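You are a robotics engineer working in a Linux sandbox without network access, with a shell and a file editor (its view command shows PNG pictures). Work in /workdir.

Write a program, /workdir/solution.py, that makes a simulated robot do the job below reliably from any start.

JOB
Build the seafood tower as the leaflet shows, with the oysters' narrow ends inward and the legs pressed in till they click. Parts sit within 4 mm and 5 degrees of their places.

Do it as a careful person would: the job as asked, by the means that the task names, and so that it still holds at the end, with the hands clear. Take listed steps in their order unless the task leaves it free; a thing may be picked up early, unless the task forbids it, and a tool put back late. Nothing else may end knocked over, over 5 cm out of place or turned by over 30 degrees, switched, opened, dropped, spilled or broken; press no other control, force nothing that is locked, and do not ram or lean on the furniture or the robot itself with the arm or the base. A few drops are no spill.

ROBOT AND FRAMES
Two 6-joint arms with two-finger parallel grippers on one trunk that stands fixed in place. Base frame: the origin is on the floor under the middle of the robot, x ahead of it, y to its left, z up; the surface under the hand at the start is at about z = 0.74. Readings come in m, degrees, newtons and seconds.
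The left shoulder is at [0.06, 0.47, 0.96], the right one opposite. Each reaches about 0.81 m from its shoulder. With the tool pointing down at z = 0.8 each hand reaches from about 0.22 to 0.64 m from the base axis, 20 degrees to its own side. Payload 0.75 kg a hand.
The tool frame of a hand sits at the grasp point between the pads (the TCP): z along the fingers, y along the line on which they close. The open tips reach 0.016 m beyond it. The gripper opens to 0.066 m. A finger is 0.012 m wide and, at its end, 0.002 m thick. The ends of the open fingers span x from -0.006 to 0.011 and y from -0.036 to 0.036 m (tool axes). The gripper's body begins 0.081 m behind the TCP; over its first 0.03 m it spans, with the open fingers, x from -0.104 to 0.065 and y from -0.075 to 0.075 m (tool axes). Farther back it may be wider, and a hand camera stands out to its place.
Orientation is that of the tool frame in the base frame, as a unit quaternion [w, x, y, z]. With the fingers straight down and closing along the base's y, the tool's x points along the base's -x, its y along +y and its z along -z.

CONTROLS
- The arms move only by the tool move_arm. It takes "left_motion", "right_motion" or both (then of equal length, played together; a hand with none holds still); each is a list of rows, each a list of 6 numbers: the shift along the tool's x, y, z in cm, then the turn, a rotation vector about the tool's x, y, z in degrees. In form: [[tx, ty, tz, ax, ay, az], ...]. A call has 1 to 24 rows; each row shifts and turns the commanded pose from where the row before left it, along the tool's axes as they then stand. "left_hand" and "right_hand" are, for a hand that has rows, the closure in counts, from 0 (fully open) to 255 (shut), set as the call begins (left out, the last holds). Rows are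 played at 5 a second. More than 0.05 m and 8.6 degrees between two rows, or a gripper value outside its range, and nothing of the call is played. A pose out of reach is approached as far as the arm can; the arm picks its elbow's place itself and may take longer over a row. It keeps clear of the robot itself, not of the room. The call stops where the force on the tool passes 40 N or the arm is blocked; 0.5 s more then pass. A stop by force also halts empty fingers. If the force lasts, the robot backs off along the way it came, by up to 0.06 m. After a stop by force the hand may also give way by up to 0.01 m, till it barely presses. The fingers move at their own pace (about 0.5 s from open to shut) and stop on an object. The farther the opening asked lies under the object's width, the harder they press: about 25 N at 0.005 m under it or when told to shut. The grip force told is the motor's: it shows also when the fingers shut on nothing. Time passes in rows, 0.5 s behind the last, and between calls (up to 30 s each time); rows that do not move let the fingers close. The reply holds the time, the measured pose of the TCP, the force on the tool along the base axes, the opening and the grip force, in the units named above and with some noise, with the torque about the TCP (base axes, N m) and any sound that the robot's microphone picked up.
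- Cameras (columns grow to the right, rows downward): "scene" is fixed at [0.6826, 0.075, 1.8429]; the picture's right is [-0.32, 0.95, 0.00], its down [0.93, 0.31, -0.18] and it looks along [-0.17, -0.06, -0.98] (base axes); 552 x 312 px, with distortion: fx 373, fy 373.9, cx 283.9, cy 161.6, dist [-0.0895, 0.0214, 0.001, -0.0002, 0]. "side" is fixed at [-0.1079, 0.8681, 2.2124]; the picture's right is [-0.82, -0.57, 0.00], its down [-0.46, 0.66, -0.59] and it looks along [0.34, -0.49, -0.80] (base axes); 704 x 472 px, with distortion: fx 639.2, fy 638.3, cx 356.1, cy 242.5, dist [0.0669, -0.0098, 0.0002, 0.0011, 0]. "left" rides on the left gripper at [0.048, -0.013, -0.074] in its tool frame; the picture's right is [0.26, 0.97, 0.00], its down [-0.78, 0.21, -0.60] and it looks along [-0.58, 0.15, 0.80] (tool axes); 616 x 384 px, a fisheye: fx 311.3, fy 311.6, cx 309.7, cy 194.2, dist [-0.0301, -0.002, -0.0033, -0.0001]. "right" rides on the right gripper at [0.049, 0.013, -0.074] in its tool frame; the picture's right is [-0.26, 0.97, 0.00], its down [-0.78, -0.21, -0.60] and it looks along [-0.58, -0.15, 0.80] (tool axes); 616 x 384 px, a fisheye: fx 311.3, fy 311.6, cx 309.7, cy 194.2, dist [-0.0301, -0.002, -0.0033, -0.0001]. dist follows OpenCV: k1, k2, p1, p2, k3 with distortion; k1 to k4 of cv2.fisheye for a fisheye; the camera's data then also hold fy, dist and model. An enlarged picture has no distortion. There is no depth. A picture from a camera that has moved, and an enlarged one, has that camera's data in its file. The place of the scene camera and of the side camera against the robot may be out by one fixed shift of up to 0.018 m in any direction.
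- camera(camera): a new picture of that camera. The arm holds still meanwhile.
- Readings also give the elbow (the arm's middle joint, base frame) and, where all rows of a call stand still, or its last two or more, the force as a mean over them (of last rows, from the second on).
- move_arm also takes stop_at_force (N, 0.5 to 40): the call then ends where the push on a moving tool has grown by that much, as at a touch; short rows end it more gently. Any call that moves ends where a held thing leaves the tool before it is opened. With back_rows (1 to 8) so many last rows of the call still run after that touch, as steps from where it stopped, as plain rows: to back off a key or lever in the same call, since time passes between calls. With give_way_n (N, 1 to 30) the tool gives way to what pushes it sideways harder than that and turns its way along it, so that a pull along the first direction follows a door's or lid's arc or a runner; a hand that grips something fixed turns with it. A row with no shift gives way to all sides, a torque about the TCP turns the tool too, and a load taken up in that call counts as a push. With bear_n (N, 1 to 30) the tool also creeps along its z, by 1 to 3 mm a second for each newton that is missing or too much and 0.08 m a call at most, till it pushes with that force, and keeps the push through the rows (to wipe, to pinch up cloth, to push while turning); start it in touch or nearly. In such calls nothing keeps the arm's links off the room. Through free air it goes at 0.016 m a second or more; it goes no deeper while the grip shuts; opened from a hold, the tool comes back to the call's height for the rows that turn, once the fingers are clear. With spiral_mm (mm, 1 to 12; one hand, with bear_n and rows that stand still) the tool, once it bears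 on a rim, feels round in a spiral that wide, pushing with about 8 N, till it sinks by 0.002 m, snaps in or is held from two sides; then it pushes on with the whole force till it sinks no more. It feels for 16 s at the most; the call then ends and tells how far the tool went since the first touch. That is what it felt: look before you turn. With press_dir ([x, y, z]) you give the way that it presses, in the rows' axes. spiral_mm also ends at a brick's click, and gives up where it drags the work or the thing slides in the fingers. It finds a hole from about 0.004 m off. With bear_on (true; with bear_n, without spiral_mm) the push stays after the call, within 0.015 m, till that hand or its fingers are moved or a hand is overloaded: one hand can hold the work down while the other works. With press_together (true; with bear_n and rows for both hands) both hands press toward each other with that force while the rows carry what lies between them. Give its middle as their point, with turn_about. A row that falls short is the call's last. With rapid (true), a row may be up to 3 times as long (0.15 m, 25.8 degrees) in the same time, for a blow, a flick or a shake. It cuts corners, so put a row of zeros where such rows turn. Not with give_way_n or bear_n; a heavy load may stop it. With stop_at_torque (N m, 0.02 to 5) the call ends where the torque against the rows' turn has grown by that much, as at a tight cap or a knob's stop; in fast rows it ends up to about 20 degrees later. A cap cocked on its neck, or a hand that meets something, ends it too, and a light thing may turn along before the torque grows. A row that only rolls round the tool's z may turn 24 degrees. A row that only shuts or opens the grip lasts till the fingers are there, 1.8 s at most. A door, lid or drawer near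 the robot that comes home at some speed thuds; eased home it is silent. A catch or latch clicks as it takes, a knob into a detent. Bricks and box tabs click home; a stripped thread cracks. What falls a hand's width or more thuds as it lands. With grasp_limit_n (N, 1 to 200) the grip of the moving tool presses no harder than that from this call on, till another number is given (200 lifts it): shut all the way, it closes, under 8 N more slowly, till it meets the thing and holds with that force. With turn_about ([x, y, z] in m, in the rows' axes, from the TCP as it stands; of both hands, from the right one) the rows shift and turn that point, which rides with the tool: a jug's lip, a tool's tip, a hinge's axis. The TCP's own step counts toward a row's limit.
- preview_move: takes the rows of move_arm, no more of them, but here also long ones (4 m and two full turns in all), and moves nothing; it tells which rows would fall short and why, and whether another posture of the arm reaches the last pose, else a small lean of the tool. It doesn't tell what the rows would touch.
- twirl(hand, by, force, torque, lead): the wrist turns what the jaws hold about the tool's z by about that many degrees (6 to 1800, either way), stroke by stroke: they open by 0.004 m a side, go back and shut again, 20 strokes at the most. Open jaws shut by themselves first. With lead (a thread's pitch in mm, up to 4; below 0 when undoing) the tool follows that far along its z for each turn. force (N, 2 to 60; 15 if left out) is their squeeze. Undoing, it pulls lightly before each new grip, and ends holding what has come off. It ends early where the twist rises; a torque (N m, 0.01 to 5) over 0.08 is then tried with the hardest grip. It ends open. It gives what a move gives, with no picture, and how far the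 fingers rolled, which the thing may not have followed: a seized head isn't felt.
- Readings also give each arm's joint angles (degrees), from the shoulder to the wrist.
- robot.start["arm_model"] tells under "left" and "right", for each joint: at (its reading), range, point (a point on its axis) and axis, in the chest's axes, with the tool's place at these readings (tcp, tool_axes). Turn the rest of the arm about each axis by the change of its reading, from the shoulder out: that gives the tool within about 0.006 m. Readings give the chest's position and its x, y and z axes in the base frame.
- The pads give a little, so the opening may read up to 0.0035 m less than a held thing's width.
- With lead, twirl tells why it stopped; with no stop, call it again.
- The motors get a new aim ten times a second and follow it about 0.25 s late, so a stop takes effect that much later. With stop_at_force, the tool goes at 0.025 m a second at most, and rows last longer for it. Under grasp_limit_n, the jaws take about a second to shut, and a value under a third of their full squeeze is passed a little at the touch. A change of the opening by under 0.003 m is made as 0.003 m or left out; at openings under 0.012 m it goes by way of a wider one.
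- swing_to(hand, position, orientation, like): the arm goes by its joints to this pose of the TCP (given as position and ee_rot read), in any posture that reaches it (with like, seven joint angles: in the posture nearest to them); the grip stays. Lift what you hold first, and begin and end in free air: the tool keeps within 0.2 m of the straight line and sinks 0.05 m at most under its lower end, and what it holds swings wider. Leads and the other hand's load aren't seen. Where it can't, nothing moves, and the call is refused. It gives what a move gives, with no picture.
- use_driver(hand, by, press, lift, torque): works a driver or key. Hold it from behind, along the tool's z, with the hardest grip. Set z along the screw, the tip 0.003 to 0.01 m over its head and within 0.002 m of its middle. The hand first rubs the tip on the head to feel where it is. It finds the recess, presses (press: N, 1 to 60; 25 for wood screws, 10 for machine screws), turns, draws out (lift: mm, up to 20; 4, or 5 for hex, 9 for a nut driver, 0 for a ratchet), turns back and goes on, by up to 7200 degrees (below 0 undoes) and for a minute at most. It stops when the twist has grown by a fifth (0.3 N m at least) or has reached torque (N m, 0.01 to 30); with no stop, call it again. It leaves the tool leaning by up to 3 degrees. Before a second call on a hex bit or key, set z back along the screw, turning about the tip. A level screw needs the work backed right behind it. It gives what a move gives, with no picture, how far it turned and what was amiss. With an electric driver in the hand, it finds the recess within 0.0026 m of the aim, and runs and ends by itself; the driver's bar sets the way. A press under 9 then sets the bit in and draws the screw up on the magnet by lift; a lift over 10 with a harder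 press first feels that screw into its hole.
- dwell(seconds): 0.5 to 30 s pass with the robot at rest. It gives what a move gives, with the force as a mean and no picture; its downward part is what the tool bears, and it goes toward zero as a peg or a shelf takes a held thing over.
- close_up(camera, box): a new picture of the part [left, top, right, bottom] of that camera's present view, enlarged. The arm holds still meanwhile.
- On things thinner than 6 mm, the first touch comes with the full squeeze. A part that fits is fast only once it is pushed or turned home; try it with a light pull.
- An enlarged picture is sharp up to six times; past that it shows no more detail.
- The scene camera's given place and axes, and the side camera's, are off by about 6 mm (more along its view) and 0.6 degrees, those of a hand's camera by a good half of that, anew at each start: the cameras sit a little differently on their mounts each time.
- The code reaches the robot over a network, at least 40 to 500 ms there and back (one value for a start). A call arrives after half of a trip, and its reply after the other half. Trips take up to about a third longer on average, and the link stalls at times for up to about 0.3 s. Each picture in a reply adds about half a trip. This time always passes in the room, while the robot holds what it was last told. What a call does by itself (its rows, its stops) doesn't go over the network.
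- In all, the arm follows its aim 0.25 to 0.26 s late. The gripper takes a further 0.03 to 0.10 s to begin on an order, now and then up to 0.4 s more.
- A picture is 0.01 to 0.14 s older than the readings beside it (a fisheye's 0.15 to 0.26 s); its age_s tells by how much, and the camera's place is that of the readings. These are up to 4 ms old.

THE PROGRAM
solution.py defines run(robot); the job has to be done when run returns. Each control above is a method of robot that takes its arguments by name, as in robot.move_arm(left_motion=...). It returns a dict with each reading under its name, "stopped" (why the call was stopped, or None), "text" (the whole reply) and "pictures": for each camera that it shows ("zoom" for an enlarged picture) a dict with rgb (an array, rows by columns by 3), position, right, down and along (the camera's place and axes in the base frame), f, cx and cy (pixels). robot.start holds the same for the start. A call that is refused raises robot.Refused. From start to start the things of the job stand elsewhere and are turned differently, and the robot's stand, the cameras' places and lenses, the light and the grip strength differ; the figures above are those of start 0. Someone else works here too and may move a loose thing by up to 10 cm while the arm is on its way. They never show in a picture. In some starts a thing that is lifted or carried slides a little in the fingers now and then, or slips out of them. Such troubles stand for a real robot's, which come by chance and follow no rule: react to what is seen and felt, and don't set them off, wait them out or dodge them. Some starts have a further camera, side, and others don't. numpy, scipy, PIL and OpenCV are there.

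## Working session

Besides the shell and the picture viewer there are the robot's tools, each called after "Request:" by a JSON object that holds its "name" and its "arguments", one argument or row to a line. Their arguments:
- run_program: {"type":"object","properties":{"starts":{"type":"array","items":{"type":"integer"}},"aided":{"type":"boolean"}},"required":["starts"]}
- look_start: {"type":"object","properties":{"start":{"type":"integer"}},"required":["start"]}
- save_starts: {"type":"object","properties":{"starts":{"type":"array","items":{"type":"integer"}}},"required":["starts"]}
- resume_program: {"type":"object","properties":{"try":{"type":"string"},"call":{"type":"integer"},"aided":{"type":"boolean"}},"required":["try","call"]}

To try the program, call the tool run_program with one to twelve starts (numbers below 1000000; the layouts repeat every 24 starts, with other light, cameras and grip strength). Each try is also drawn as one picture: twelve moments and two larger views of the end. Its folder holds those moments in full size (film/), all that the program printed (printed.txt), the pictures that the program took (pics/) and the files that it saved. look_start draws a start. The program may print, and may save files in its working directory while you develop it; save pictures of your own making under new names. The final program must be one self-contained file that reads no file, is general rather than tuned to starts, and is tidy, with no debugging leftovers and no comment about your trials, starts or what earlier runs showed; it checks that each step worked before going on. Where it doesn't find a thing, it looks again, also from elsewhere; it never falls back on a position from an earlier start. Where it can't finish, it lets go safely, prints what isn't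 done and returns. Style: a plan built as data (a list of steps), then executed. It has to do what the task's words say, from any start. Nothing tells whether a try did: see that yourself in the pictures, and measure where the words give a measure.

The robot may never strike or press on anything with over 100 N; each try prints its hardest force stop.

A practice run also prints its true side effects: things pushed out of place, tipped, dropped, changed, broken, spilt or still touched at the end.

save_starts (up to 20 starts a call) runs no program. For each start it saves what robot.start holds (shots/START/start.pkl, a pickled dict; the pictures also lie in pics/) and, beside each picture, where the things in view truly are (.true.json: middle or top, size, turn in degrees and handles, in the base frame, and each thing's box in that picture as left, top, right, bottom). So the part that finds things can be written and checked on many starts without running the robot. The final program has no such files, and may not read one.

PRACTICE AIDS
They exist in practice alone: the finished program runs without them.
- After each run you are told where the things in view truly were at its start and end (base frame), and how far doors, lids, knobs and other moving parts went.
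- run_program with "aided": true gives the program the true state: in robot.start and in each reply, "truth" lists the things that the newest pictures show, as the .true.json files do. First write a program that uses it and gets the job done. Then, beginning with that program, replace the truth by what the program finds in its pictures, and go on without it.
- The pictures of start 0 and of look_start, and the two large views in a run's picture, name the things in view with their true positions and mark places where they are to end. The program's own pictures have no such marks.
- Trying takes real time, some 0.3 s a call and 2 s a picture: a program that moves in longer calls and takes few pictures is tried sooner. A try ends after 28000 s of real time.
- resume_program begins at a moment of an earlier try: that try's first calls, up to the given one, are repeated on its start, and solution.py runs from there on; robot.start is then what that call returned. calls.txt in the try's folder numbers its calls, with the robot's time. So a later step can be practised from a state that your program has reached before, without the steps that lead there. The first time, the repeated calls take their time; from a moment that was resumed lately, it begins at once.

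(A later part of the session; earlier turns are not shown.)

```bash
cd /workdir/dev; ls; wc -l src/*; cat build.sh
```

```text
build.sh
cal0.pkl
calfit.py
cl.py
e.py
e1.py
e2.py
e3.py
ed.py
kin.py
lib.py
m_band.py
m_band2.py
m_dish.py
m_finger.py
m_grip.py
m_leaf.py
m_leg.py
m_look.py
m_oyster.py
m_plat.py
m_small.py
m_step.py
m_stiff.py
mk.py
near_lib.py
near_set.py
nv.py
oyster.pkl
pick.py
plot.py
pnp0.py
sag.py
seq.py
sheet.py
slips.py
src
st1.py
st2.py
st3.py
st4.py
st5.py
st6.py
t1.py
t2.py
t3.py
t9.py
t_a.py
t_b.py
t_c.py
t_cand.py
t_d.py
t_e.py
t_f.py
t_g.py
t_h.py
t_i.py
t_j.py
t_lem.py
t_mus.py
t_plan.py
t_plan2.py
t_r.py
t_spot.py
t_start.py
t_u2.py
t_u3.py
t_u4.py
t_u5.py
t_u6.py
t_u7.py
t_u8.py
t_u9.py
t_up.py
t_v.py
tr.py
tr.sh
tri.py
truths.py
upset.py
v_bare.py
vis0.py
x_base.py
x_kin.py
   172 src/p1_core.py
   347 src/p2_fit.py
   141 src/p3_models.py
   201 src/p4_arm.py
   210 src/p5_room.py
   416 src/p6_job.py
   412 src/p7_job.py
    99 src/rec.py
     8 src/x_a.py
     1 src/x_all.py
    25 src/x_b.py
    29 src/x_drop.py
    15 src/x_fall.py
    27 src/x_leg.py
    41 src/x_leg2.py
    16 src/x_leg3.py
    33 src/x_leg4.py
    49 src/x_leg5.py
    14 src/x_n.py
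    26 src/x_tip.py
    36 src/x_tip2.py
     1 src/x_top.py
    27 src/x_views.py
  2346 total
#!/bin/bash
# usage: build.sh x_name [run_dir state_name]
cd /workdir/dev/src
cat p1_core.py p2_fit.py p3_models.py p4_arm.py p5_room.py p6_job.py p7_job.py rec.py > /workdir/solution.py
if [ -n "$2" ]; then python - "$2" "$3" >> /workdir/solution.py <<'P'
import sys,pickle,base64,zlib
st=[o for n,k,o in pickle.load(open(f'/workdir/runs/{sys.argv[1]}/log.pkl','rb')) if n=='state' and str(k)==sys.argv[2]][0]
print(f"STATE = pickle.loads(zlib.decompress(base64.b64decode({base64.b64encode(zlib.compress(pickle.dumps(st)))!r})))")
print('resume at call',st['call'],file=sys.stderr)
P
fi
cat $1.py >> /workdir/solution.py
python -c "exec(open('/workdir/solution.py').read())"
```

```bash
cd /workdir/dev; cat src/p1_core.py src/p2_fit.py
```

```text
"""Builds the seafood tower of the leaflet with two soft-jointed arms and their hand cameras."""
import copy
from functools import cache, cached_property

import cv2
import numpy as np
from scipy.interpolate import CubicSpline
from scipy.optimize import least_squares
from scipy.spatial.transform import Rotation

MM = 0.001
DEG = np.pi / 180
HANDS = ("left", "right")
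UP = np.array([0.0, 0.0, 1.0])


class Trouble(Exception):
    """A step went wrong in a way that looking again may mend."""


class Missing(Trouble):
    """A part was looked for all over the table in vain."""


class Cramped(Trouble):
    """A move came too near the robot's own body."""


# ---------------------------------------------------------------- geometry

def spin(vector):
    return cv2.Rodrigues(np.asarray(vector, float))[0]


def turn_of(rotation):
    return Rotation.from_matrix(rotation).as_rotvec()


def rot_x(angle):
    return spin([angle, 0, 0])


def rot_y(angle):
    return spin([0, angle, 0])


def rot_z(angle):
    return spin([0, 0, angle])


def pose(position=(0, 0, 0), rotation=np.eye(3)):
    matrix = np.eye(4)
    matrix[:3, :3], matrix[:3, 3] = rotation, position
    return matrix


def flat(x, y, z, yaw=0.0):
    return pose((x, y, z), rot_z(yaw))


def inverse(frame):
    return pose(-frame[:3, :3].T @ frame[:3, 3], frame[:3, :3].T)


def carry(frame, points):
    return np.asarray(points) @ frame[:3, :3].T + frame[:3, 3]


def shifted(frame, shift):
    return pose(frame[:3, 3] + shift, frame[:3, :3])


def raised(frame, height):
    return shifted(frame, height * UP)


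def yaw_of(frame):
    return np.arctan2(frame[1, 0] - frame[0, 1], frame[0, 0] + frame[1, 1])


def tilt_of(frame):
    return np.arccos(np.clip(frame[2, 2], -1, 1))


def turn_between(a, b):
    return np.arccos(np.clip(((a[..., :3, :3] * b[..., :3, :3]).sum((-1, -2)) - 1) / 2, -1, 1))


def levelled(frame):
    return flat(*frame[:3, 3], yaw_of(frame))


def apart(a, b):
    return np.linalg.norm(a[:2, 3] - b[:2, 3])


def wrap(angle, period=2 * np.pi):
    return (angle + period / 2) % period - period / 2


def unit(vectors):
    return vectors / (np.linalg.norm(vectors, axis=-1, keepdims=True) + 1e-12)


def downward(heading, pitch=0.0, roll=0.0):
    """Fingers down, then tipped by pitch toward the heading and by roll across it."""
    return rot_z(heading) @ rot_x(roll) @ rot_y(-pitch) @ np.diag([-1.0, 1.0, -1.0])


# ---------------------------------------------------------------- kinematics

UPPER_ARM, FOREARM, HAND_LENGTH = np.hypot(0.3, 0.06), 0.3, 0.1997
ELBOW_OFFSET = np.arctan2(0.06, 0.3)
SHOULDER = {"left": np.array([0.06, 0.47, 0.96]), "right": np.array([0.06, -0.47, 0.96])}
SIDE = {"left": 1, "right": -1}
JOINT_LOW = np.array([-170, -100, 24, -170, 10, -170]) * DEG
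JOINT_HIGH = np.array([170, 70, 152, 170, 124, 170]) * DEG
LONGEST_REACH = 0.599


def forward(hand, joints):
    """Tool pose for joint angles (both arms counted in the right arm's senses)."""
    waist = rot_z(joints[0])
    elbow = SHOULDER[hand] + waist @ rot_y(joints[1] + ELBOW_OFFSET)[:, 2] * UPPER_ARM
    forearm = waist @ rot_y(joints[1] + joints[2])
    tool = forearm @ rot_z(joints[3]) @ rot_y(joints[4]) @ rot_z(joints[5])
    return pose(elbow + forearm[:, 2] * FOREARM + tool[:, 2] * HAND_LENGTH, tool)


def wrist_of(tools):
    return tools[..., :3, 3] - tools[..., :3, 2] * HAND_LENGTH


def joints_for(hand, tools):
    """Joint angles for one or many tool poses; beyond reach the elbow comes out straight."""
    wrist = wrist_of(tools) - SHOULDER[hand]
    cosine = ((wrist ** 2).sum(-1) - UPPER_ARM ** 2 - FOREARM ** 2) / (2 * UPPER_ARM * FOREARM)
    bend = np.arccos(np.clip(cosine, -1, 1))
    waist = np.arctan2(wrist[..., 1], wrist[..., 0])
    lean = (np.arctan2(np.hypot(wrist[..., 0], wrist[..., 1]), wrist[..., 2])
            - np.arctan2(FOREARM * np.sin(bend), UPPER_ARM + FOREARM * np.cos(bend)))
    cw, sw, cf, sf = np.cos(waist), np.sin(waist), np.cos(lean + bend), np.sin(lean + bend)
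    back = np.stack([np.stack([cw * cf, sw * cf, -sf], -1), np.stack([-sw, cw, 0 * cw], -1),
                     np.stack([cw * sf, sw * sf, cf], -1)], -2)
    m = back @ tools[..., :3, :3]
    return np.stack([waist, lean - ELBOW_OFFSET, bend + ELBOW_OFFSET, np.arctan2(m[..., 1, 2], m[..., 0, 2]),
                     np.arccos(np.clip(m[..., 2, 2], -1, 1)), np.arctan2(m[..., 2, 1], -m[..., 2, 0])], -1)


def bearing(hand, point):
    return np.arctan2(point[1] - SHOULDER[hand][1], point[0] - SHOULDER[hand][0])


def eased(count):
    """Parts of a way after each step, for so many steps at full speed and a gentle start and end."""
    speeds = np.minimum(np.minimum(np.arange(count + 2) + 1, np.arange(count + 2)[::-1] + 1), 3)
    return np.cumsum(speeds) / speeds.sum()


def glide(start, end, step):
    """Poses from start to end; the wrist goes straight and the turn is about the vertical."""
    change = end[:3, :3] @ start[:3, :3].T
    swing = yaw_of(change)
    tip = turn_of(rot_z(-swing) @ change)
    length = max(np.linalg.norm(end[:3, 3] - start[:3, 3]), np.linalg.norm(wrist_of(end) - wrist_of(start)))
    length += abs(swing) * HAND_LENGTH * np.hypot(*start[:2, 2])
    poses = []
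    for share in eased(int(np.hypot(length / step, np.hypot(swing, np.linalg.norm(tip)) / (7 * DEG))) + 1):
        rotation = rot_z(swing * share) @ spin(tip * share) @ start[:3, :3]
        wrist = wrist_of(start) * (1 - share) + wrist_of(end) * share
        poses.append(pose(wrist + rotation[:, 2] * HAND_LENGTH, rotation))
    return poses


# ---------------------------------------------------------------- cameras

class View:
    """A picture with its lens, the pose of its camera, and a mask of what is open to view."""

    def __init__(self, picture, balance):
        u, _, vt = np.linalg.svd(np.array([picture["right"], picture["down"], picture["along"]], float).T)
        self.frame = pose(picture["position"], u @ vt)
        self.focal = np.array([picture["f"], picture.get("fy", picture["f"])], float)
        self.centre = np.array([picture["cx"], picture["cy"]], float)
        self.dist, self.fisheye = picture.get("dist"), picture.get("model") == "fisheye"
        self.image = cv2.GaussianBlur((picture["rgb"] * balance).astype(np.float32), (0, 0), 0.7)
        self.clear = np.ones(self.image.shape[:2], np.float32)

    def pixels(self, points):
        """Pixels of points given in the camera's frame."""
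        k = self.dist
        if self.fisheye:
            radius = np.hypot(points[..., 0], points[..., 1]) + 1e-12
            angle = np.arctan2(radius, points[..., 2])
            t = angle * angle
            xy = points[..., :2] * (angle * (1 + t * (k[0] + t * (k[1] + t * (k[2] + t * k[3])))) / radius)[..., None]
        else:
            xy = points[..., :2] / np.maximum(points[..., 2:], 1e-3)
            if k is not None:
                x, y = xy[..., 0], xy[..., 1]
                t = np.minimum(x * x + y * y, 2.0)
                gain = 1 + t * (k[0] + t * (k[1] + t * k[4]))
                xy = np.stack([x * gain + 2 * k[2] * x * y + k[3] * (t + 2 * x * x),
                               y * gain + k[2] * (t + 2 * y * y) + 2 * k[3] * x * y], -1)
        return xy * self.focal + self.centre

    def project(self, points):
        return self.pixels(carry(inverse(self.frame), points))

    def is_over(self, frame):
        return unit(self.frame[:3, 3] - frame[:3, 3])[2] > 0.72

    def on_plane(self, centre, half, step):
        """The picture as seen from straight above on a level square: colours, mask and the points."""
        line = np.arange(-int(half / step), int(half / step) + 1) * step
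        x, y = np.meshgrid(centre[0] + line, centre[1] + line)
        points = np.stack([x, y, np.full_like(x, centre[2])], -1)
        uv = self.project(points)
        blur = 0.4 * step * self.focal[0] / np.linalg.norm(self.frame[:3, 3] - centre)
        image = cv2.GaussianBlur(self.image, (0, 0), blur) if blur > 0.6 else self.image
        return sample(image, uv), sample(self.clear, uv) > 0.5, points

    def seen_at(self, frame):
        view = copy.copy(self)
        view.frame = frame
        return view

    def without(self, bodies):
        """The same view with these convex bodies (sets of points) masked out."""
        view = copy.copy(self)
        view.clear = self.clear.copy()
        share = np.linspace(0, 1, 12)[None, :, None]
        for body in bodies:
            local = carry(inverse(self.frame), body)
            local = local[local[:, 2] > 3 * MM]
            if len(local) > 2:
                corners = cv2.convexHull((local[:, :2] / local[:, 2:]).astype(np.float32))[:, 0]
                corners = unit(np.c_[corners, np.ones(len(corners))])
                border = (corners[:, None] * (1 - share) + np.roll(corners, -1, 0)[:, None] * share).reshape(-1, 3)
                cv2.fillPoly(view.clear, [np.clip(self.pixels(border), -5000, 5000).round().astype(np.int32)], 0)
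        return view


def white_balance(rgb):
    """Gains that make the nearly grey parts of a picture grey."""
    pixels = rgb[::2, ::2].reshape(-1, 3).astype(float)
    pixels = pixels[(pixels.min(1) > 60) & (pixels.max(1) < 245)]
    gain = np.ones(3)
    for width in (0.25, 0.2, 0.15, 0.1):
        red, yellow = tint(pixels * gain)
        grey = pixels[(np.abs(red) < 0.6 * width) & (np.abs(yellow) < width)]
        if len(grey) > 100:
            gain = np.median(grey.mean(1, keepdims=True) / grey, axis=0)
    return gain


def sample(image, uv):
    uv = uv.astype(np.float32)
    return cv2.remap(image, uv[..., 0], uv[..., 1], cv2.INTER_LINEAR, borderValue=0)


def tint(rgb):
    """How red (against green) and how yellow (against blue) colours are, whatever their brightness."""
    red, green, blue = rgb[..., 0], rgb[..., 1], rgb[..., 2]
    level = (red + green + blue) / 3 + 6
    return (red - green) / level, ((red + green) / 2 - blue) / level


# Colours as ranges of (redness, yellowness).
COLOURS = {
    "any": (-9, 9, -9, 9), "grey": (-0.13, 0.13, -0.2, 0.2), "weed": (-0.45, 0.02, 0.07, 1.2),
    "counter": (-0.8, -0.05, -1.4, -0.2), "meat": (-0.06, 0.2, -0.03, 0.55), "shell": (-0.12, 0.16, -0.2, 0.4),
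    "prawn": (0.14, 2, 0.05, 1.3), "mussel": (0.02, 1.1, 0.14, 1.2), "lemon": (-0.1, 0.3, 0.14, 1.6),
    "pith": (-0.12, 0.2, -0.05, 0.7), "sauce": (0.18, 1.2, -0.2, 0.5), "brass": (0.04, 0.9, 0.35, 1.7),
    "rod": (-0.1, 0.9, 0.15, 1.7), "dull": (-9, 0.3, -9, 0.35), "crust": (-0.1, 0.2, -0.03, 0.5),
    "slate": (-0.13, 0.06, -0.5, -0.06),
}
# Edges as (weights of R, G, B for a level that drops outward, or for either of two, colour inside, colour outside,
# least contrast).
EDGES = {
    "bed": ((0, 0, -1), "weed", "any", 0.2), "rim": ((1, 0, -1), "grey", "counter", 0.15),
    "light": ((0.33, 0.33, 0.33), "shell", "any", 0.12), "dark": ((-0.33, -0.33, -0.33), "any", "any", 0.15),
    "meat": ((0.5, 0.5, 0), "meat", "shell", 0.12), "mantle": ((-0.33, -0.33, -0.33), "shell", "shell", 0.12),
    "prawn": ((1, -0.5, -0.5), "prawn", "any", 0.15), "mussel": ((1, 0.2, -0.8), "mussel", "dull", 0.3),
    "peel": ((0.55, 0.55, -0.8), "lemon", "any", 0.18),
    "pith": ((0, 0, 1), "pith", "lemon", 0.1), "sauce": ((1, -1, 0), "sauce", "any", 0.12),
    "steel": ((0.33, 0.33, 0.33), "grey", "any", 0.12), "lip": ((-0.33, -0.33, -0.33), "any", "grey", 0.12),
    "brass": ((0.7, 0.3, -1), "brass", "any", 0.25), "rod": ((0.7, 0.3, -1), "rod", "any", 0.15),
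    "crust": ((0.6, 0.4, -0.6), "crust", "any", 0.08), "gloss": (((0, -0.5, -0.5), (-1.5, 0, 1.5)), "any", "any", 0.12),
    "slate": ((0, 0, 0), "slate", "slate", -1),
}


def is_colour(rgb, name):
    red, yellow = tint(rgb)
    low_red, high_red, low_yellow, high_yellow = COLOURS[name]
    return (red > low_red) & (red < high_red) & (yellow > low_yellow) & (yellow < high_yellow)


def drop(change, edge):
    weights = np.array(EDGES[edge][0], np.float32)
    return change @ weights if weights.ndim == 1 else (change @ weights.T).max(-1)


def is_edge(inner, outer, edge):
    _, inner_colour, outer_colour, least = EDGES[edge]
    contrast = drop(inner - outer, edge) / ((inner + outer).mean(-1) / 2 + 10)
    glare = inner_colour in ("lemon", "mussel") and (inner.min(-1) > 170) & (outer.max(-1) < 0.6 * inner.min(-1))
    dark = outer_colour == "dull" and outer.max(-1) < 0.62 * inner.max(-1)
    return (contrast > least) & (is_colour(inner, inner_colour) | glare) & (is_colour(outer, outer_colour) | dark)


# ---------------------------------------------------------------- fitting outlines to pictures

GLOW = 0.8


class Ring:
    """A closed edge that runs anticlockwise. It shows while the camera's outward slope is within limits,
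    and no farther off than within."""

    def __init__(self, edge, points, slopes=(-9, 9), within=9):
        self.edge, self.points, self.slopes, self.within = edge, np.asarray(points, float), slopes, within
        self.along = unit(np.roll(self.points, -1, 0) - np.roll(self.points, 1, 0))
        self.out = unit(np.cross(self.along, UP))

    def seen_from(self, eye):
        sight = eye - self.points
        slope = (sight * self.out).sum(1) / np.maximum(sight[:, 2], 1e-6)
        shown = (slope > self.slopes[0]) & (slope < self.slopes[1]) & (np.linalg.norm(eye) < self.within)
        return self.points[shown], self.along[shown], self.out[shown]

    def flattened(self, eye, height):
        return self


class Tube:
    """A round body along a spine; its edges are its two sides as the camera sees them."""

    def __init__(self, edge, spine, radii):
        self.edge, self.points = edge, np.asarray(spine, float)
        self.radii = np.broadcast_to(radii, len(self.points))[:, None]
        self.along = unit(np.gradient(self.points, axis=0))

    def seen_from(self, eye):
        sight = eye - self.points
        side = np.cross(self.along, sight)
        distance = np.linalg.norm(side, axis=1, keepdims=True)
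        shown = distance[:, 0] > np.maximum(0.25 * np.linalg.norm(sight, axis=1), 2 * self.radii[:, 0])
        side, share = unit(side), np.minimum(self.radii / (distance + 1e-9), 1)
        near = np.cross(side, self.along) * share
        out = np.vstack([(near + sign * side * np.sqrt(1 - share ** 2))[shown] for sign in (1, -1)])
        both = np.tile(np.flatnonzero(shown), 2)
        return self.points[both] + out * self.radii[both], self.along[both], out


class Hull:
    """A convex body; its edge is its outline as the camera sees it."""

    def __init__(self, edge, body):
        self.edge, self.body = edge, body
        self.points, self.along, self.out = self.seen_from(9 * UP)

    def seen_from(self, eye):
        ahead = unit(self.body.mean(0) - eye)
        across = unit(np.cross(ahead, [1, 0.01, 0]))
        sight = (self.body - eye) / ((self.body - eye) @ ahead)[:, None]
        loop = cv2.convexHull((sight @ np.c_[across, np.cross(ahead, across)]).astype(np.float32), returnPoints=False)
        loop = np.r_[loop[:, 0], loop[0]]
        run = np.r_[0, np.cumsum(np.linalg.norm(np.diff(sight[loop], axis=0), axis=1))]
        points = np.stack([np.interp(np.arange(48) / 48 * run[-1], run, values) for values in self.body[loop].T], 1)
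        along = unit(np.roll(points, -1, 0) - np.roll(points, 1, 0))
        out = unit(np.cross(along, ahead))
        return points, along, out * np.sign((out * (points - points.mean(0))).sum())

    def flattened(self, eye, height):
        """The outline as it shows on a level plane."""
        sight = self.seen_from(eye)[0][::-1] - eye
        return Ring(self.edge, eye + sight * (height - eye[2]) / sight[:, 2:])


class Line:
    """A straight edge with the direction that leads out of the body."""

    def __init__(self, edge, start, end, out, count):
        self.edge, self.points = edge, np.linspace(start, end, count)
        self.along = np.tile(unit(np.subtract(end, start)), (count, 1))
        self.out = np.tile(out, (count, 1))

    def seen_from(self, eye):
        return self.points, self.along, self.out


def oval(x, y, z, length, width=None, taper=0.0, yaw=0.0, count=32):
    """Points of a level egg curve, given in mm; taper widens its front and narrows its back."""
    t = np.arange(count) * 2 * np.pi / count
    curve = np.c_[x + length * np.cos(t), y + (width or length) * np.sin(t) * (1 + taper * np.cos(t)), z + 0 * t]
    return curve @ rot_z(yaw).T * MM


def find_edges(view, outline, frame, reach):
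    """Looks across an outline for its edges. Gives points, their edges' pixels, normals, pixels per metre and
    contrasts, and for every point that faces the camera whether it was open to view."""
    local = inverse(view.frame) @ frame
    eye = inverse(local)[:3, 3]
    pieces = [(piece.edge, *piece.seen_from(eye)) for piece in outline]
    kinds = np.concatenate([[edge] * len(points) for edge, points, _, _ in pieces])
    points, along, out = (np.vstack([piece[i] for piece in pieces]) for i in (1, 2, 3))
    if not len(points):
        return points, points[:, :2], points[:, :2], points[:, 0], points[:, 0], []
    inside = carry(local, points)
    uv = view.pixels(inside)
    tangent = view.pixels(carry(local, points + 1e-4 * along)) - uv
    normal = unit(np.c_[tangent[:, 1], -tangent[:, 0]])
    normal *= np.sign(((view.pixels(carry(local, points + 1e-4 * out)) - uv) * normal).sum(1))[:, None]
    scale = view.focal[0] / np.linalg.norm(inside, axis=1)
    span = np.clip(reach * scale, 2.5, 30)
    steps = np.arange(-np.ceil(span.max()) - 2.5, np.ceil(span.max()) + 2.6, 0.5)
    track = uv[:, None] + normal[:, None] * steps[:, None]
    sideways = 0.8 * unit(tangent)[:, None]
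    colours = (sample(view.image, track + sideways) + sample(view.image, track - sideways)) / 2
    clear = sample(view.clear, track) > 0.99
    clear = clear[:, :-10] & clear[:, 10:] & (inside[:, 2:] > 0.01)
    steps, inner, outer = steps[5:-5], colours[:, :-10], colours[:, 10:]
    slope, score = np.zeros((2, *clear.shape))
    for edge in set(kinds):
        rows = kinds == edge
        slope[rows] = drop(colours[rows, 3:-7] - colours[rows, 7:-3], edge)
        brightness = (inner[rows] + outer[rows]).mean(-1) / 2 + 10
        score[rows] = np.sqrt(np.maximum(slope[rows], 0) / brightness) * is_edge(inner[rows], outer[rows], edge)
    peak = np.zeros_like(clear)
    peak[:, 1:-1] = (slope[:, 1:-1] >= slope[:, :-2]) & (slope[:, 1:-1] > slope[:, 2:])
    score *= clear * peak * (np.abs(steps) <= span[:, None]) * np.exp(-0.6 * (steps / span[:, None]) ** 2)
    rows = np.flatnonzero(score.max(1) > 0)
    best = score[rows].argmax(1)
    before, at, after = slope[rows, best - 1], slope[rows, best], slope[rows, best + 1]
    offset = steps[best] + 0.25 * (before - after) / (before - 2 * at + after - 1e-9)
    inner, outer = inner[rows, best].mean(-1), outer[rows, best].mean(-1)
    return (points[rows], uv[rows] + normal[rows] * offset[:, None], normal[rows], scale[rows],
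            (inner - outer) / (inner + outer + 20), clear[:, len(steps) // 2])


class Fit:
    """The pose at which an outline best matches pictures, held near a guess by slack (the likely error
    along and about the guess's axes, at the pivot). A seventh unknown is how far bright things glow over
    their edges. Of the outline's points so many are open to view and so many matched; shown and share give
    the same as parts, of the outline and of what is open."""

    def __init__(self, views, outline, guess, slack, reach=6 * MM, pivot=np.zeros(3)):
        def moved(change):
            turn = spin(change[3:6])
            return guess @ pose(change[:3] + pivot - turn @ pivot, turn)

        self.frame, change = guess, np.zeros(7)
        slack = np.r_[np.array(slack[:3]) * MM, np.array(slack[3:]) * DEG, GLOW]
        reaches = [reach]
        while reaches[-1] > 1.3 * MM:
            reaches.append(reaches[-1] * 0.62)
        for reach in reaches + reaches[-1:]:
            found = [(view, *find_edges(view, outline, self.frame, reach)) for view in views]
            scale = np.concatenate([f[4] for f in found])
            width = np.maximum(reach * scale / 2.5, 1.0)

            def misses(change):
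                frame = moved(change)
                return np.concatenate([((view.project(carry(frame, points)) - uv) * normal).sum(1) + change[6] * contrast
                                       for view, points, uv, normal, _, contrast, _ in found])

            miss = misses(change)
            slopes = np.stack([(misses(change + 1e-5 * axis) - miss) / 1e-5 for axis in np.eye(7)], 1)
            for _ in range(4):
                weight = 1 / (1 + (miss / width) ** 2) ** 2 / (1.5 * width) ** 2
                certainty = slopes.T @ (slopes * weight[:, None]) + np.diag(slack ** -2)
                step = -np.linalg.solve(certainty, slopes.T @ (weight * miss) + change / slack ** 2)
                change, miss = change + step, miss + slopes @ step
            self.frame = moved(change)
        self.glow = change[6]  # dev
        self.matched = int((np.abs(miss) < np.maximum(1.2, 0.7 * MM * scale)).sum())
        shown = np.concatenate([f[6] for f in found])
        self.open = int(shown.sum())
        self.shown, self.share = self.open / max(len(shown), 1), self.matched / max(self.open, 1)

    def good(self, share=0.5, matched=20):
        return self.share >= share and self.matched >= matched


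def search(view, outline, centre, half, yaws, step, count):
    """Likely poses of a flat outline whose foot is level with centre: the best few, each with its score."""
    height = np.mean([piece.points[:, 2].mean() for piece in outline])
    image, clear, points = view.on_plane(centre + height * UP, half, step)
    size = len(image)
    margin = int(max(np.abs(piece.points[:, :2]).max() for piece in outline) * 1.5 / step) + 2
    grid = np.stack(np.meshgrid(np.arange(size), np.arange(size)), -1)
    votes = {}
    for sector in range(16):
        across = 1.1 * np.array([np.cos(sector * np.pi / 8), np.sin(sector * np.pi / 8)])
        inner, outer = sample(image, grid - across), sample(image, grid + across)
        for edge in {piece.edge for piece in outline}:
            shown = (is_edge(inner, outer, edge) & clear).astype(np.uint8)
            votes[edge, sector] = np.pad(cv2.dilate(shown, np.ones((2, 2), np.uint8)), margin)
    best, best_yaw = np.zeros((2, size, size), np.float32)
    for yaw in yaws:
        score = np.zeros((size, size), np.uint16)
        eye = (view.frame[:3, 3] - centre) @ rot_z(yaw)
        for piece in (piece.flattened(eye, height) for piece in outline):
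            cells = np.round(piece.points @ rot_z(yaw).T / step + 0.5).astype(int) + margin
            sectors = np.round((np.arctan2(piece.out[:, 1], piece.out[:, 0]) + yaw) * 8 / np.pi).astype(int) % 16
            for (column, row, _), sector in zip(cells, sectors):
                score += votes[piece.edge, sector][row:row + size, column:column + size]
        score = cv2.GaussianBlur(score.astype(np.float32), (0, 0), 0.7)
        best_yaw[score > best] = yaw
        best = np.maximum(best, score)
    best /= sum(len(piece.points) for piece in outline)
    found = []
    for _ in range(count):
        row, column = np.unravel_index(best.argmax(), best.shape)
        found.append((best[row, column], flat(*points[row, column, :2], centre[2], best_yaw[row, column])))
        cv2.circle(best, (int(column), int(row)), margin // 3 + 2, 0, -1)
    return found
```

```bash
cd /workdir/dev; cat src/p3_models.py src/p4_arm.py
```

```text
# ---------------------------------------------------------------- the parts (sizes in mm, origin under the middle)

THIRDS = np.arange(3) * 120 * DEG
SIXTHS = (np.arange(6) * 60 + 30) * DEG
ROUND = np.arange(24) * 15 * DEG


def upright(x, y, low, high, count, yaw=0.0):
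    return np.c_[np.full(count, x), np.full(count, y), np.linspace(low, high, count)] @ rot_z(yaw).T * MM


def solid(low, high, length, width=None, taper=0.0, x=0.0, yaw=0.0):
    """Corners of an upright prism on an egg curve."""
    count = 12 if length < 50 else 36
    return np.vstack([oval(x, 0, z, length, width, taper, yaw, count) for z in (low, high)])


class Kind:
    """What a part looks like and how it is taken.

    face: its flat edges, by which it is searched for; sides: further edges; solids: the room it takes;
    period: the turn after which it looks the same (0: round); grain: the size of its details;
    sure: the share of matched outline that tells it from other things; holds: the ways to take it (heading
    of the hand, grip point, width, cost); force: of the grip; depth: how far it slides into or over its mate."""

    def __init__(self, name, face, sides, solids, period, grain, sure=0.7, holds=(), force=0, depth=0):
        self.name, self.face, self.outline, self.solids = name, face, face + sides, solids
        self.period, self.grain, self.depth = period * DEG, grain * MM, depth * MM
        self.sure, self.holds, self.force = sure, holds, force
        self.turns = np.arange(0, 359, period) * DEG if period else ROUND
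        self.radius = max(np.linalg.norm(body[:, :2], axis=1).max() for body in solids)
        self.proper, self.forms, self.up = self, [self], UP


class Upset(Kind):
    """A part as it lies after a fall: proper is the kind that it is, and up the way that its top faces.
    A glossy shell has no clear edge, so its colour is searched for too."""

    def __init__(self, proper, how, up, face, sides, body, holds):
        super().__init__(f"{proper.name} {how}", face, sides, [body], 360, 1, holds=holds, force=proper.force)
        self.proper, self.up = proper, np.array(up)
        if face[0].edge == "gloss":
            self.face = face + [Ring("slate", 0.6 * face[0].points[::2] + 0.4 * body.mean(0))]
        proper.forms.append(self)


def cup(length, width, taper, depth):
    """Points on a shell that lies with its rim down."""
    return np.vstack([oval(0, 0, depth * part, length * size, width * size, taper)
                      for part, size in ((0.05, 1), (0.28, 0.95), (0.5, 0.87), (0.78, 0.72), (1, 0.55))])


def on_flank(roll, side):
    """The way that a mussel's top faces when it lies on one of its flanks, and its body then."""
    rotation = rot_x(-roll * DEG) @ rot_z(10 * side * DEG - 90 * (side - 1) * DEG) @ rot_x(np.pi)
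    body = MUSSEL_CUP @ rotation.T
    return -rotation[:, 2], body - [0, np.ptp(body[:, 1]) / 2 + body[:, 1].min(), body[:, 2].min()]


def holds(grip, width, headings=range(0, 180, 15), cost=0):
    return [(heading + flip, np.array(grip) * MM, width * MM, cost) for heading in headings for flip in (0, 180)]


def awry(length, width, height, cost):
    """Holds on an oval body at the headings between its axes, for when no better one can be had."""
    return [hold for heading in (22, 45, 68) for hold in
            holds((0, 0, height), round(np.hypot(length * np.sin(heading * DEG), width * np.cos(heading * DEG))),
                  [heading, -heading], cost)]


def curl(side):
    """The flat edge and the body of a prawn that curls to this side."""
    spine = CubicSpline(range(6), [(17.1, -5, 7.5), (12.5, 5.3, 8.1), (1, 9.3, 7.8), (-12.7, 7.7, 6.8),
                                   (-20.7, 0, 5), (-14.6, -11.6, 3.1)])(np.linspace(0, 5, 24)) * MM
    body = Tube("prawn", spine * [1, side, 0] + 8.5 * MM * UP, spine[:, 2])
    one, other = body.seen_from(9 * UP)[0].reshape(2, -1, 3)
    return [Ring("prawn", np.vstack([one, other[::-1]]), (0, 0))], [body]


PLATTER = Kind(
    "platter",
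    [Ring("bed", oval(95, 0, 20, 38.3, 24.4, yaw=yaw, count=24)) for yaw in SIXTHS]
    + [Ring("bed", oval(-112, 0, 20, 22.5, yaw=yaw, count=20)) for yaw in THIRDS]
    + [Ring("bed", oval(0, 0, 20, 27.9, count=24))],
    [Ring("steel", oval(0, 0, 30.3, 150, count=120), (-9, 0.3))]
    + [Ring("brass", oval(103, 0, 40, 9.7, yaw=yaw, count=16), (-9, 0)) for yaw in THIRDS]
    + [Tube("brass", upright(103, 0, 27, 37, 4, yaw), 9.5 * MM) for yaw in THIRDS],
    [solid(0, 30, 150), solid(0, 20, 141)] + [solid(20, 40, 10, x=103, yaw=yaw) for yaw in THIRDS], period=120, grain=4)
DISH = Kind(
    "small dish",
    [Ring("bed", oval(51, 0, 10.5, 30.5, 23.6, yaw=yaw, count=24)) for yaw in THIRDS]
    + [Ring("bed", oval(-51, 0, 10.5, 28.5, 15.6, yaw=yaw, count=24)) for yaw in THIRDS],
    [Ring("steel", oval(0, 0, 20.8, 90.1, count=72), (-9, 0.3))]
    + [Ring("brass", oval(103, 0, 18.6, 10.6, yaw=yaw, count=16), (-9, 0.1)) for yaw in THIRDS],
    [solid(0, 11, 90), solid(11, 66, 10.5)] + [solid(11, 19, 11, x=103, yaw=yaw) for yaw in THIRDS],
    period=120, grain=3, holds=holds((0, 0, 60), 20), force=200, depth=14)
LEG = Kind(
    "leg", [Ring("brass", oval(0, 0, 127, 7.25, count=48), (-9, 0.03))],
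    [Tube("rod", upright(0, 0, 25, 120, 20), 7 * MM), Tube("brass", upright(0, 0, 132, 137, 3), 3.6 * MM)],
    [solid(0, 142, 7)], period=0, grain=1.5, holds=holds((0, 0, 72), 14), force=200, depth=20)
LEG_SHOULDER = 127 * MM * UP
LEG_FOOT = [Ring("rod", oval(0, 0, 1.2, 4.9, count=24), (0.05, 9)), Ring("rod", oval(0, 0, 20, 7, count=24), (0.02, 9)),
            Tube("rod", upright(0, 0, 1.5, 5, 3), 4.9 * MM), Tube("rod", upright(0, 0, 21, 70, 20), 7 * MM)]
POT = Kind(
    "sauce pot", [Ring("sauce", oval(0, 0, 27, 22.3), (-9, 0))],
    [Ring("steel", oval(0, 0, 34, 25.2), (-9, 0)), Ring("sauce", oval(0, 0, 34, 21.8), (0.3, 9))],
    [solid(0, 34, 25)], period=0, grain=3, sure=0.8, holds=holds((0, 0, 28), 50), force=15)
LEMON = Kind(
    "lemon half", [Ring("peel", oval(0, 0, 23, 22.9, count=48), (-9, 0.25))],
    [Ring("pith", oval(0, 0, 23, 21.3), within=0.16)],
    [solid(0, 23, 23)], period=0, grain=2, sure=0.85, holds=holds((0, 0, 27), 46), force=5)
OYSTER = Kind(
    "oyster",
    [Ring("meat", oval(-0.2, 0, 19.5, 25.9, 15.1, 0.356), (-0.8, 9)),
     Ring("mantle", oval(0, 0, 18.1, 30.1, 18.1, 0.331), (-9, 0.5)),
     Ring("light", oval(0, 0, 22, 37.5, 21.8, 0.366), (-9, 0.25))], [],
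    [solid(0, 22, 38, 22.5, 0.36)], period=360, grain=1.5, holds=holds((7, 0, 25), 45, [0]), force=10)
MUSSEL = Kind(
    "mussel", [Ring("mussel", oval(-0.4, 0, 15.7, 19.2, 9.1, 0.353, count=60), (-0.8, 9))], [],
    [solid(0, 18, 27.5, 13, 0.4)], period=360, grain=1.5, sure=0.88, force=8,
    holds=holds((5, 0, 19), 27, [0]) + holds((4, 0, 19), 36, [-20, 20], 90) + holds((0, 0, 20), 55, [75, 90, 105], 120)
    + holds((2, 0, 20), 48, [-55, -38, 38, 55], 200))
PRAWN = Kind(
    "prawn", *curl(1), [solid(0, 16, 27, 18)], period=360, grain=1.5, sure=0.75, force=5,
    holds=holds((0, 1.5, 17.5), 32, [3]) + holds((0, 0, 17.5), 52, [90], 60) + awry(52, 34, 17.5, 260))

OYSTER_CUP, MUSSEL_CUP = cup(38, 22.5, 0.36, 22), cup(27.4, 13.2, 0.38, 18)
PRAWN_OVER = Upset(PRAWN, "upside down", -UP, *curl(-1), PRAWN.solids[0],
                   holds((0, -1.5, 17), 32, [-3]) + holds((0, 0, 17), 52, [90], 60) + awry(52, 34, 17, 260))
OYSTER_OVER = Upset(OYSTER, "upside down", -UP, [Hull("crust", OYSTER_CUP)], [], OYSTER_CUP, holds((7, 0, 17), 45, [0]))
MUSSEL_OVER = Upset(MUSSEL, "upside down", -UP, [Hull("gloss", MUSSEL_CUP)], [], MUSSEL_CUP,
                    holds((5, 0, 17), 26, [0]) + holds((0, 0, 17), 53, [90], 90) + awry(55, 27, 17, 260))
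MUSSELS_TIPPED = [
    Upset(MUSSEL, "on its side", up, [Hull("gloss", body)], [], body,
          holds((0, 6, 19), 53, [90]) + holds((0, 0, 19), 22, [0], 60) + awry(55, 22, 19, 260))
    for up, body in (on_flank(roll, side) for roll in (83, 63) for side in (1, -1))]
MUSSEL_LEANING = Upset(MUSSEL, "leaning", UP, [Ring("mussel", oval(0, 0, 15, 19, 5.6, 0.35, count=48))], [],
                       solid(0, 22, 27.5, 15, 0.3),
                       holds((5, 0, 18), 33, [0]) + holds((0, 0, 20), 53, [90], 90) + awry(55, 30, 19, 260))


# ---------------------------------------------------------------- arms

OPENING = 0.066
TOUCH = 5
GIVE_PER_TORQUE = np.array([0.25, 0.25, 0.25, 0.5, 0.5, 0.5]) * DEG
FINGER = np.array([(-3.5, -0.5, 17), (9.5, -0.5, 17), (-3.5, 2.5, 17), (9.5, 2.5, 17),
                   (-24, -0.5, -52), (30, -0.5, -52), (-24, 25, -52), (30, 25, -52)]) * MM


def friction_lags(angles):
    """How far friction keeps each joint's reading off its command, while it turns down and while it turns up.
    The shoulder's grows with the weight that it bears."""
    lever = UPPER_ARM * np.sin(angles[1] + ELBOW_OFFSET) + 0.6 * FOREARM * np.sin(angles[1] + angles[2])
    return np.array([[0.23, 3.9 * lever - 0.25, 0.35, 0.15, 0.2, 0.27],
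                     [-0.23, 1.3 * lever - 0.85, -0.35, -0.15, -0.1, -0.27]]) * DEG


def fingers(gap, corners=FINGER):
    return [(corners + [0, gap / 2, 0]) * [1, side, 1] for side in (1, -1)]


def finger_outline(gap):
    edges = [((3.9, 0, 15.8), (-0.4, 0, 15.8), (0, 0, 1), 6), ((-2.1, 0, 13.8), (-8, 0, -24.2), (-1, 0, 0), 14),
             ((9.1, 0.8, 13.7), (15.65, 10.25, -14.2), (0.7, 0.7, 0), 14)]
    return [Line("dark", *(np.array([start, end]) * MM + [0, gap / 2, 0]) * [1, side, 1],
                 np.multiply(out, [1, side, 1]), count) for start, end, out, count in edges for side in (1, -1)]


class Arm:
    """One arm, moved in true poses: it undoes the errors of its readings and its joints' friction."""

    def __init__(self, robot, hand):
        self.robot, self.hand = robot, hand
        self.offsets, self.shift = np.zeros(6), np.zeros(3)
        self.sounds = ""
        self.hear(robot.start)
        self.command = self.angles - friction_lags(self.angles).mean(0)
        self.balance = white_balance(robot.start["pictures"][hand]["rgb"])
        self.told_mount = inverse(self.reading) @ View(robot.start["pictures"][hand], self.balance).frame
        self.mount = self.told_mount
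        self.parked = False

    def hear(self, reply):
        w, x, y, z = reply[f"{self.hand}_ee_rot"]
        self.reading = pose(reply[f"{self.hand}_position"], Rotation.from_quat([x, y, z, w]).as_matrix())
        self.gap, self.force = reply[f"{self.hand}_finger_gap"], np.array(reply[f"{self.hand}_force"])
        self.sounds += str(reply.get("heard", ""))

    @property
    def angles(self):
        return joints_for(self.hand, self.reading)

    @property
    def frame(self):
        return self.tool_at(self.angles)

    def tool_at(self, angles):
        return shifted(forward(self.hand, angles + self.offsets), self.shift)

    def joints(self, tools):
        tools = np.array(tools)
        tools[..., :3, 3] -= self.shift
        return joints_for(self.hand, tools) - self.offsets

    def reaches(self, tools):
        joints = self.joints(tools)
        return ((joints > JOINT_LOW) & (joints < JOINT_HIGH)).all(-1)

    def within_reach(self, tool):
        """The pose, drawn level toward the shoulder if it lies too far out."""
        wrist = wrist_of(tool) - self.shift - SHOULDER[self.hand]
        excess = np.hypot(*wrist[:2]) - np.sqrt(max(LONGEST_REACH ** 2 - wrist[2] ** 2, 0.01))
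        return shifted(tool, -max(excess, 0) * unit(wrist * [1, 1, 0]))

    def within_limits(self, tool):
        """The pose, also tipped as far as the joints need."""
        return self.tool_at(np.clip(self.joints(self.within_reach(tool)), JOINT_LOW + DEG, JOINT_HIGH - DEG))

    def route(self, *tools, start=None, step=0.04):
        """Poses from where the hand is through the given ones: straight, or by the joints if the wrist can't."""
        poses = [self.frame if start is None else start]
        for tool in tools:
            way = glide(poses[-1], tool, step)
            joints = self.joints(poses[-1:] + way)
            wrist = joints[1:-1, 3:]
            if (wrist < JOINT_LOW[3:]).any() or (wrist > JOINT_HIGH[3:]).any() or np.abs(np.diff(joints, axis=0)).max() > 2:
                change = joints[-1] - joints[0]
                count = int(np.hypot(np.linalg.norm(change[:3]) * 0.5 / step, np.linalg.norm(change[3:]) / (7 * DEG))) + 1
                way = [self.tool_at(joints[0] + share * change) for share in eased(count)]
            poses += way
        return poses[1:]

    def slopes(self, angles):
        """How the grasp point moves with each joint."""
        tips = [self.tool_at(angles + 1e-5 * axis)[:3, 3] for axis in np.eye(7, 6)]
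        return (np.array(tips[:6]) - tips[6]).T / 1e-5

    def send(self, rows, gap=None, **options):
        """Plays rows. Tells whether the robot's own body was in the way."""
        if gap is not None:
            options[f"{self.hand}_hand"] = int(np.clip(round(255 * (1 - gap / OPENING)), 0, 255))
        reply = self.robot.move_arm(**{f"{self.hand}_motion": np.array(rows, float).tolist()}, **options)
        self.hear(reply)
        self.parked = False
        if reply["stopped"]:
            self.command = self.angles
            raise Trouble(f"the {self.hand} arm {reply['stopped']}")
        return "meet the robot's body" in reply["text"]

    def rows_to(self, command):
        step = inverse(forward(self.hand, self.command)) @ forward(self.hand, command)
        parts = int(max(np.linalg.norm(step[:3, 3]) / 0.049, np.linalg.norm(turn_of(step[:3, :3])) / 0.148)) + 1
        turn, self.command = turn_of(step[:3, :3]) / parts, command
        return [np.r_[spin(-turn * i) @ step[:3, 3] / parts * 100, turn / DEG] for i in range(parts)]

    def follow(self, aims, trust=1.0, push=0.0):
        """Goes through joint angles. Each joint's command leads by its friction, and by its share of a push
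        straight down. Without a push the lead is taken back at the end, or the arm would creep on.
        Trust is the part of the miss at the end that is made up for in the next move, unless it bears on something."""
        now, rows = self.angles, []
        load = GIVE_PER_TORQUE * (self.slopes(now).T @ (-push * UP))
        for aim in aims:
            down, up = friction_lags(aim)
            neutral = aim + load - (down + up) / 2
            rows += self.rows_to(neutral - (up - down) / 2 * np.tanh((aim - now) / (0.015 * DEG)))
            now = aim
        rows += [np.zeros(6)] if push else [np.zeros(6)] * 3 + self.rows_to(neutral)
        if any(self.send(chunk) for chunk in np.array_split(rows, (len(rows) + 23) // 24)):
            self.command = self.angles - friction_lags(self.angles).mean(0)
            if np.linalg.norm((self.frame - self.tool_at(now))[:3, 3]) > 4 * MM:
                raise Cramped(f"the {self.hand} arm would meet the robot's body")
        elif self.force[2] < TOUCH:
            self.command = self.command + trust * (self.angles - now)

    def go(self, *tools, step=0.04, trust=1.0):
        self.follow(self.joints(self.route(*map(self.within_reach, tools), step=step)), trust)

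    def creep(self, tool):
        """A short step. Every move lands a little off by chance, so only half of its miss is trusted."""
        self.go(tool, trust=0.5)
        return self.frame[:3, 3] - tool[:3, 3]

    def settle(self, tool, within, tries, weights=(1, 1, 1)):
        """Creeps to a pose till the readings agree with it or the hand bears on something."""
        for _ in range(tries):
            miss = np.linalg.norm(self.creep(tool) * weights)
            if not within < miss < 12 * MM or self.force[2] > TOUCH:
                break
        return miss  # dev

    def grip(self, gap, force=200):
        self.send(np.zeros((1, 6)), gap, grasp_limit_n=force)

    def clasp(self, force=200):
        """Shuts the fingers and waits till they stand still."""
        self.grip(0, force)
        for _ in range(3):
            before = self.gap
            self.send(np.zeros((1, 6)))
            if before - self.gap < 0.6 * MM:
                break

    def look(self):
        """A picture of the hand's camera, at its true place and without the fingers."""
        reply = self.robot.camera(camera=self.hand)
        self.sounds += str(reply.get("heard", ""))
        view = View(reply["pictures"][self.hand], self.balance)
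        self.reading = view.frame @ inverse(self.told_mount)
        view.frame = self.frame @ self.mount
        view.number = self.robot.pictures  # dev
        return view.without([carry(self.frame, finger) for finger in fingers(self.gap)])

    def find_fingers(self, views):
        """Learns where the camera sits on the hand, from pictures of the open fingers."""
        views = [view.seen_at(self.told_mount) for view in views]
        for view in views:
            view.clear = np.ones_like(view.clear)
        fit = Fit(views, finger_outline(self.gap), np.eye(4), (4, 4, 4, 0.05, 0.05, 0.05), 9 * MM)
        note("fingers", self.hand, fit.frame[:3, 3] / MM, fit.share)  # dev
        if fit.good(0.35):
            self.mount = inverse(fit.frame) @ self.told_mount
        return fit.good(0.35)

    def calibrate(self, sightings, target):
        """Learns the readings' errors from (reading, pose of the target in the camera's frame) pairs."""
        marks = oval(0, 0, 20, 100, count=4)
        likely = np.r_[np.array([2, 0.7, 0.7, 4, 4, 4]) * DEG, np.array([20, 20, 6]) * MM, [0.3 * DEG] * 3]
        joints = [joints_for(self.hand, reading) for reading, _ in sightings]

        def misses(x):
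            mount = pose(rotation=spin(x[9:])) @ self.mount
            gaps = [carry(shifted(forward(self.hand, angles + x[:6]), x[6:9]) @ mount @ seen, marks) - carry(target, marks)
                    for angles, (_, seen) in zip(joints, sightings)]
            return np.r_[np.ravel(gaps) / (0.7 * MM), x / likely]

        result = least_squares(misses, np.zeros(12), x_scale=likely)
        self.offsets, self.shift = result.x[:6], result.x[6:9]
        note("calibration", self.hand, self.offsets / DEG, self.shift / MM, result.x[9:] / DEG, np.abs(result.fun[:-12]).reshape(-1, 12).max(1) * .7)  # dev
        return pose(rotation=spin(result.x[9:])) @ self.mount
```

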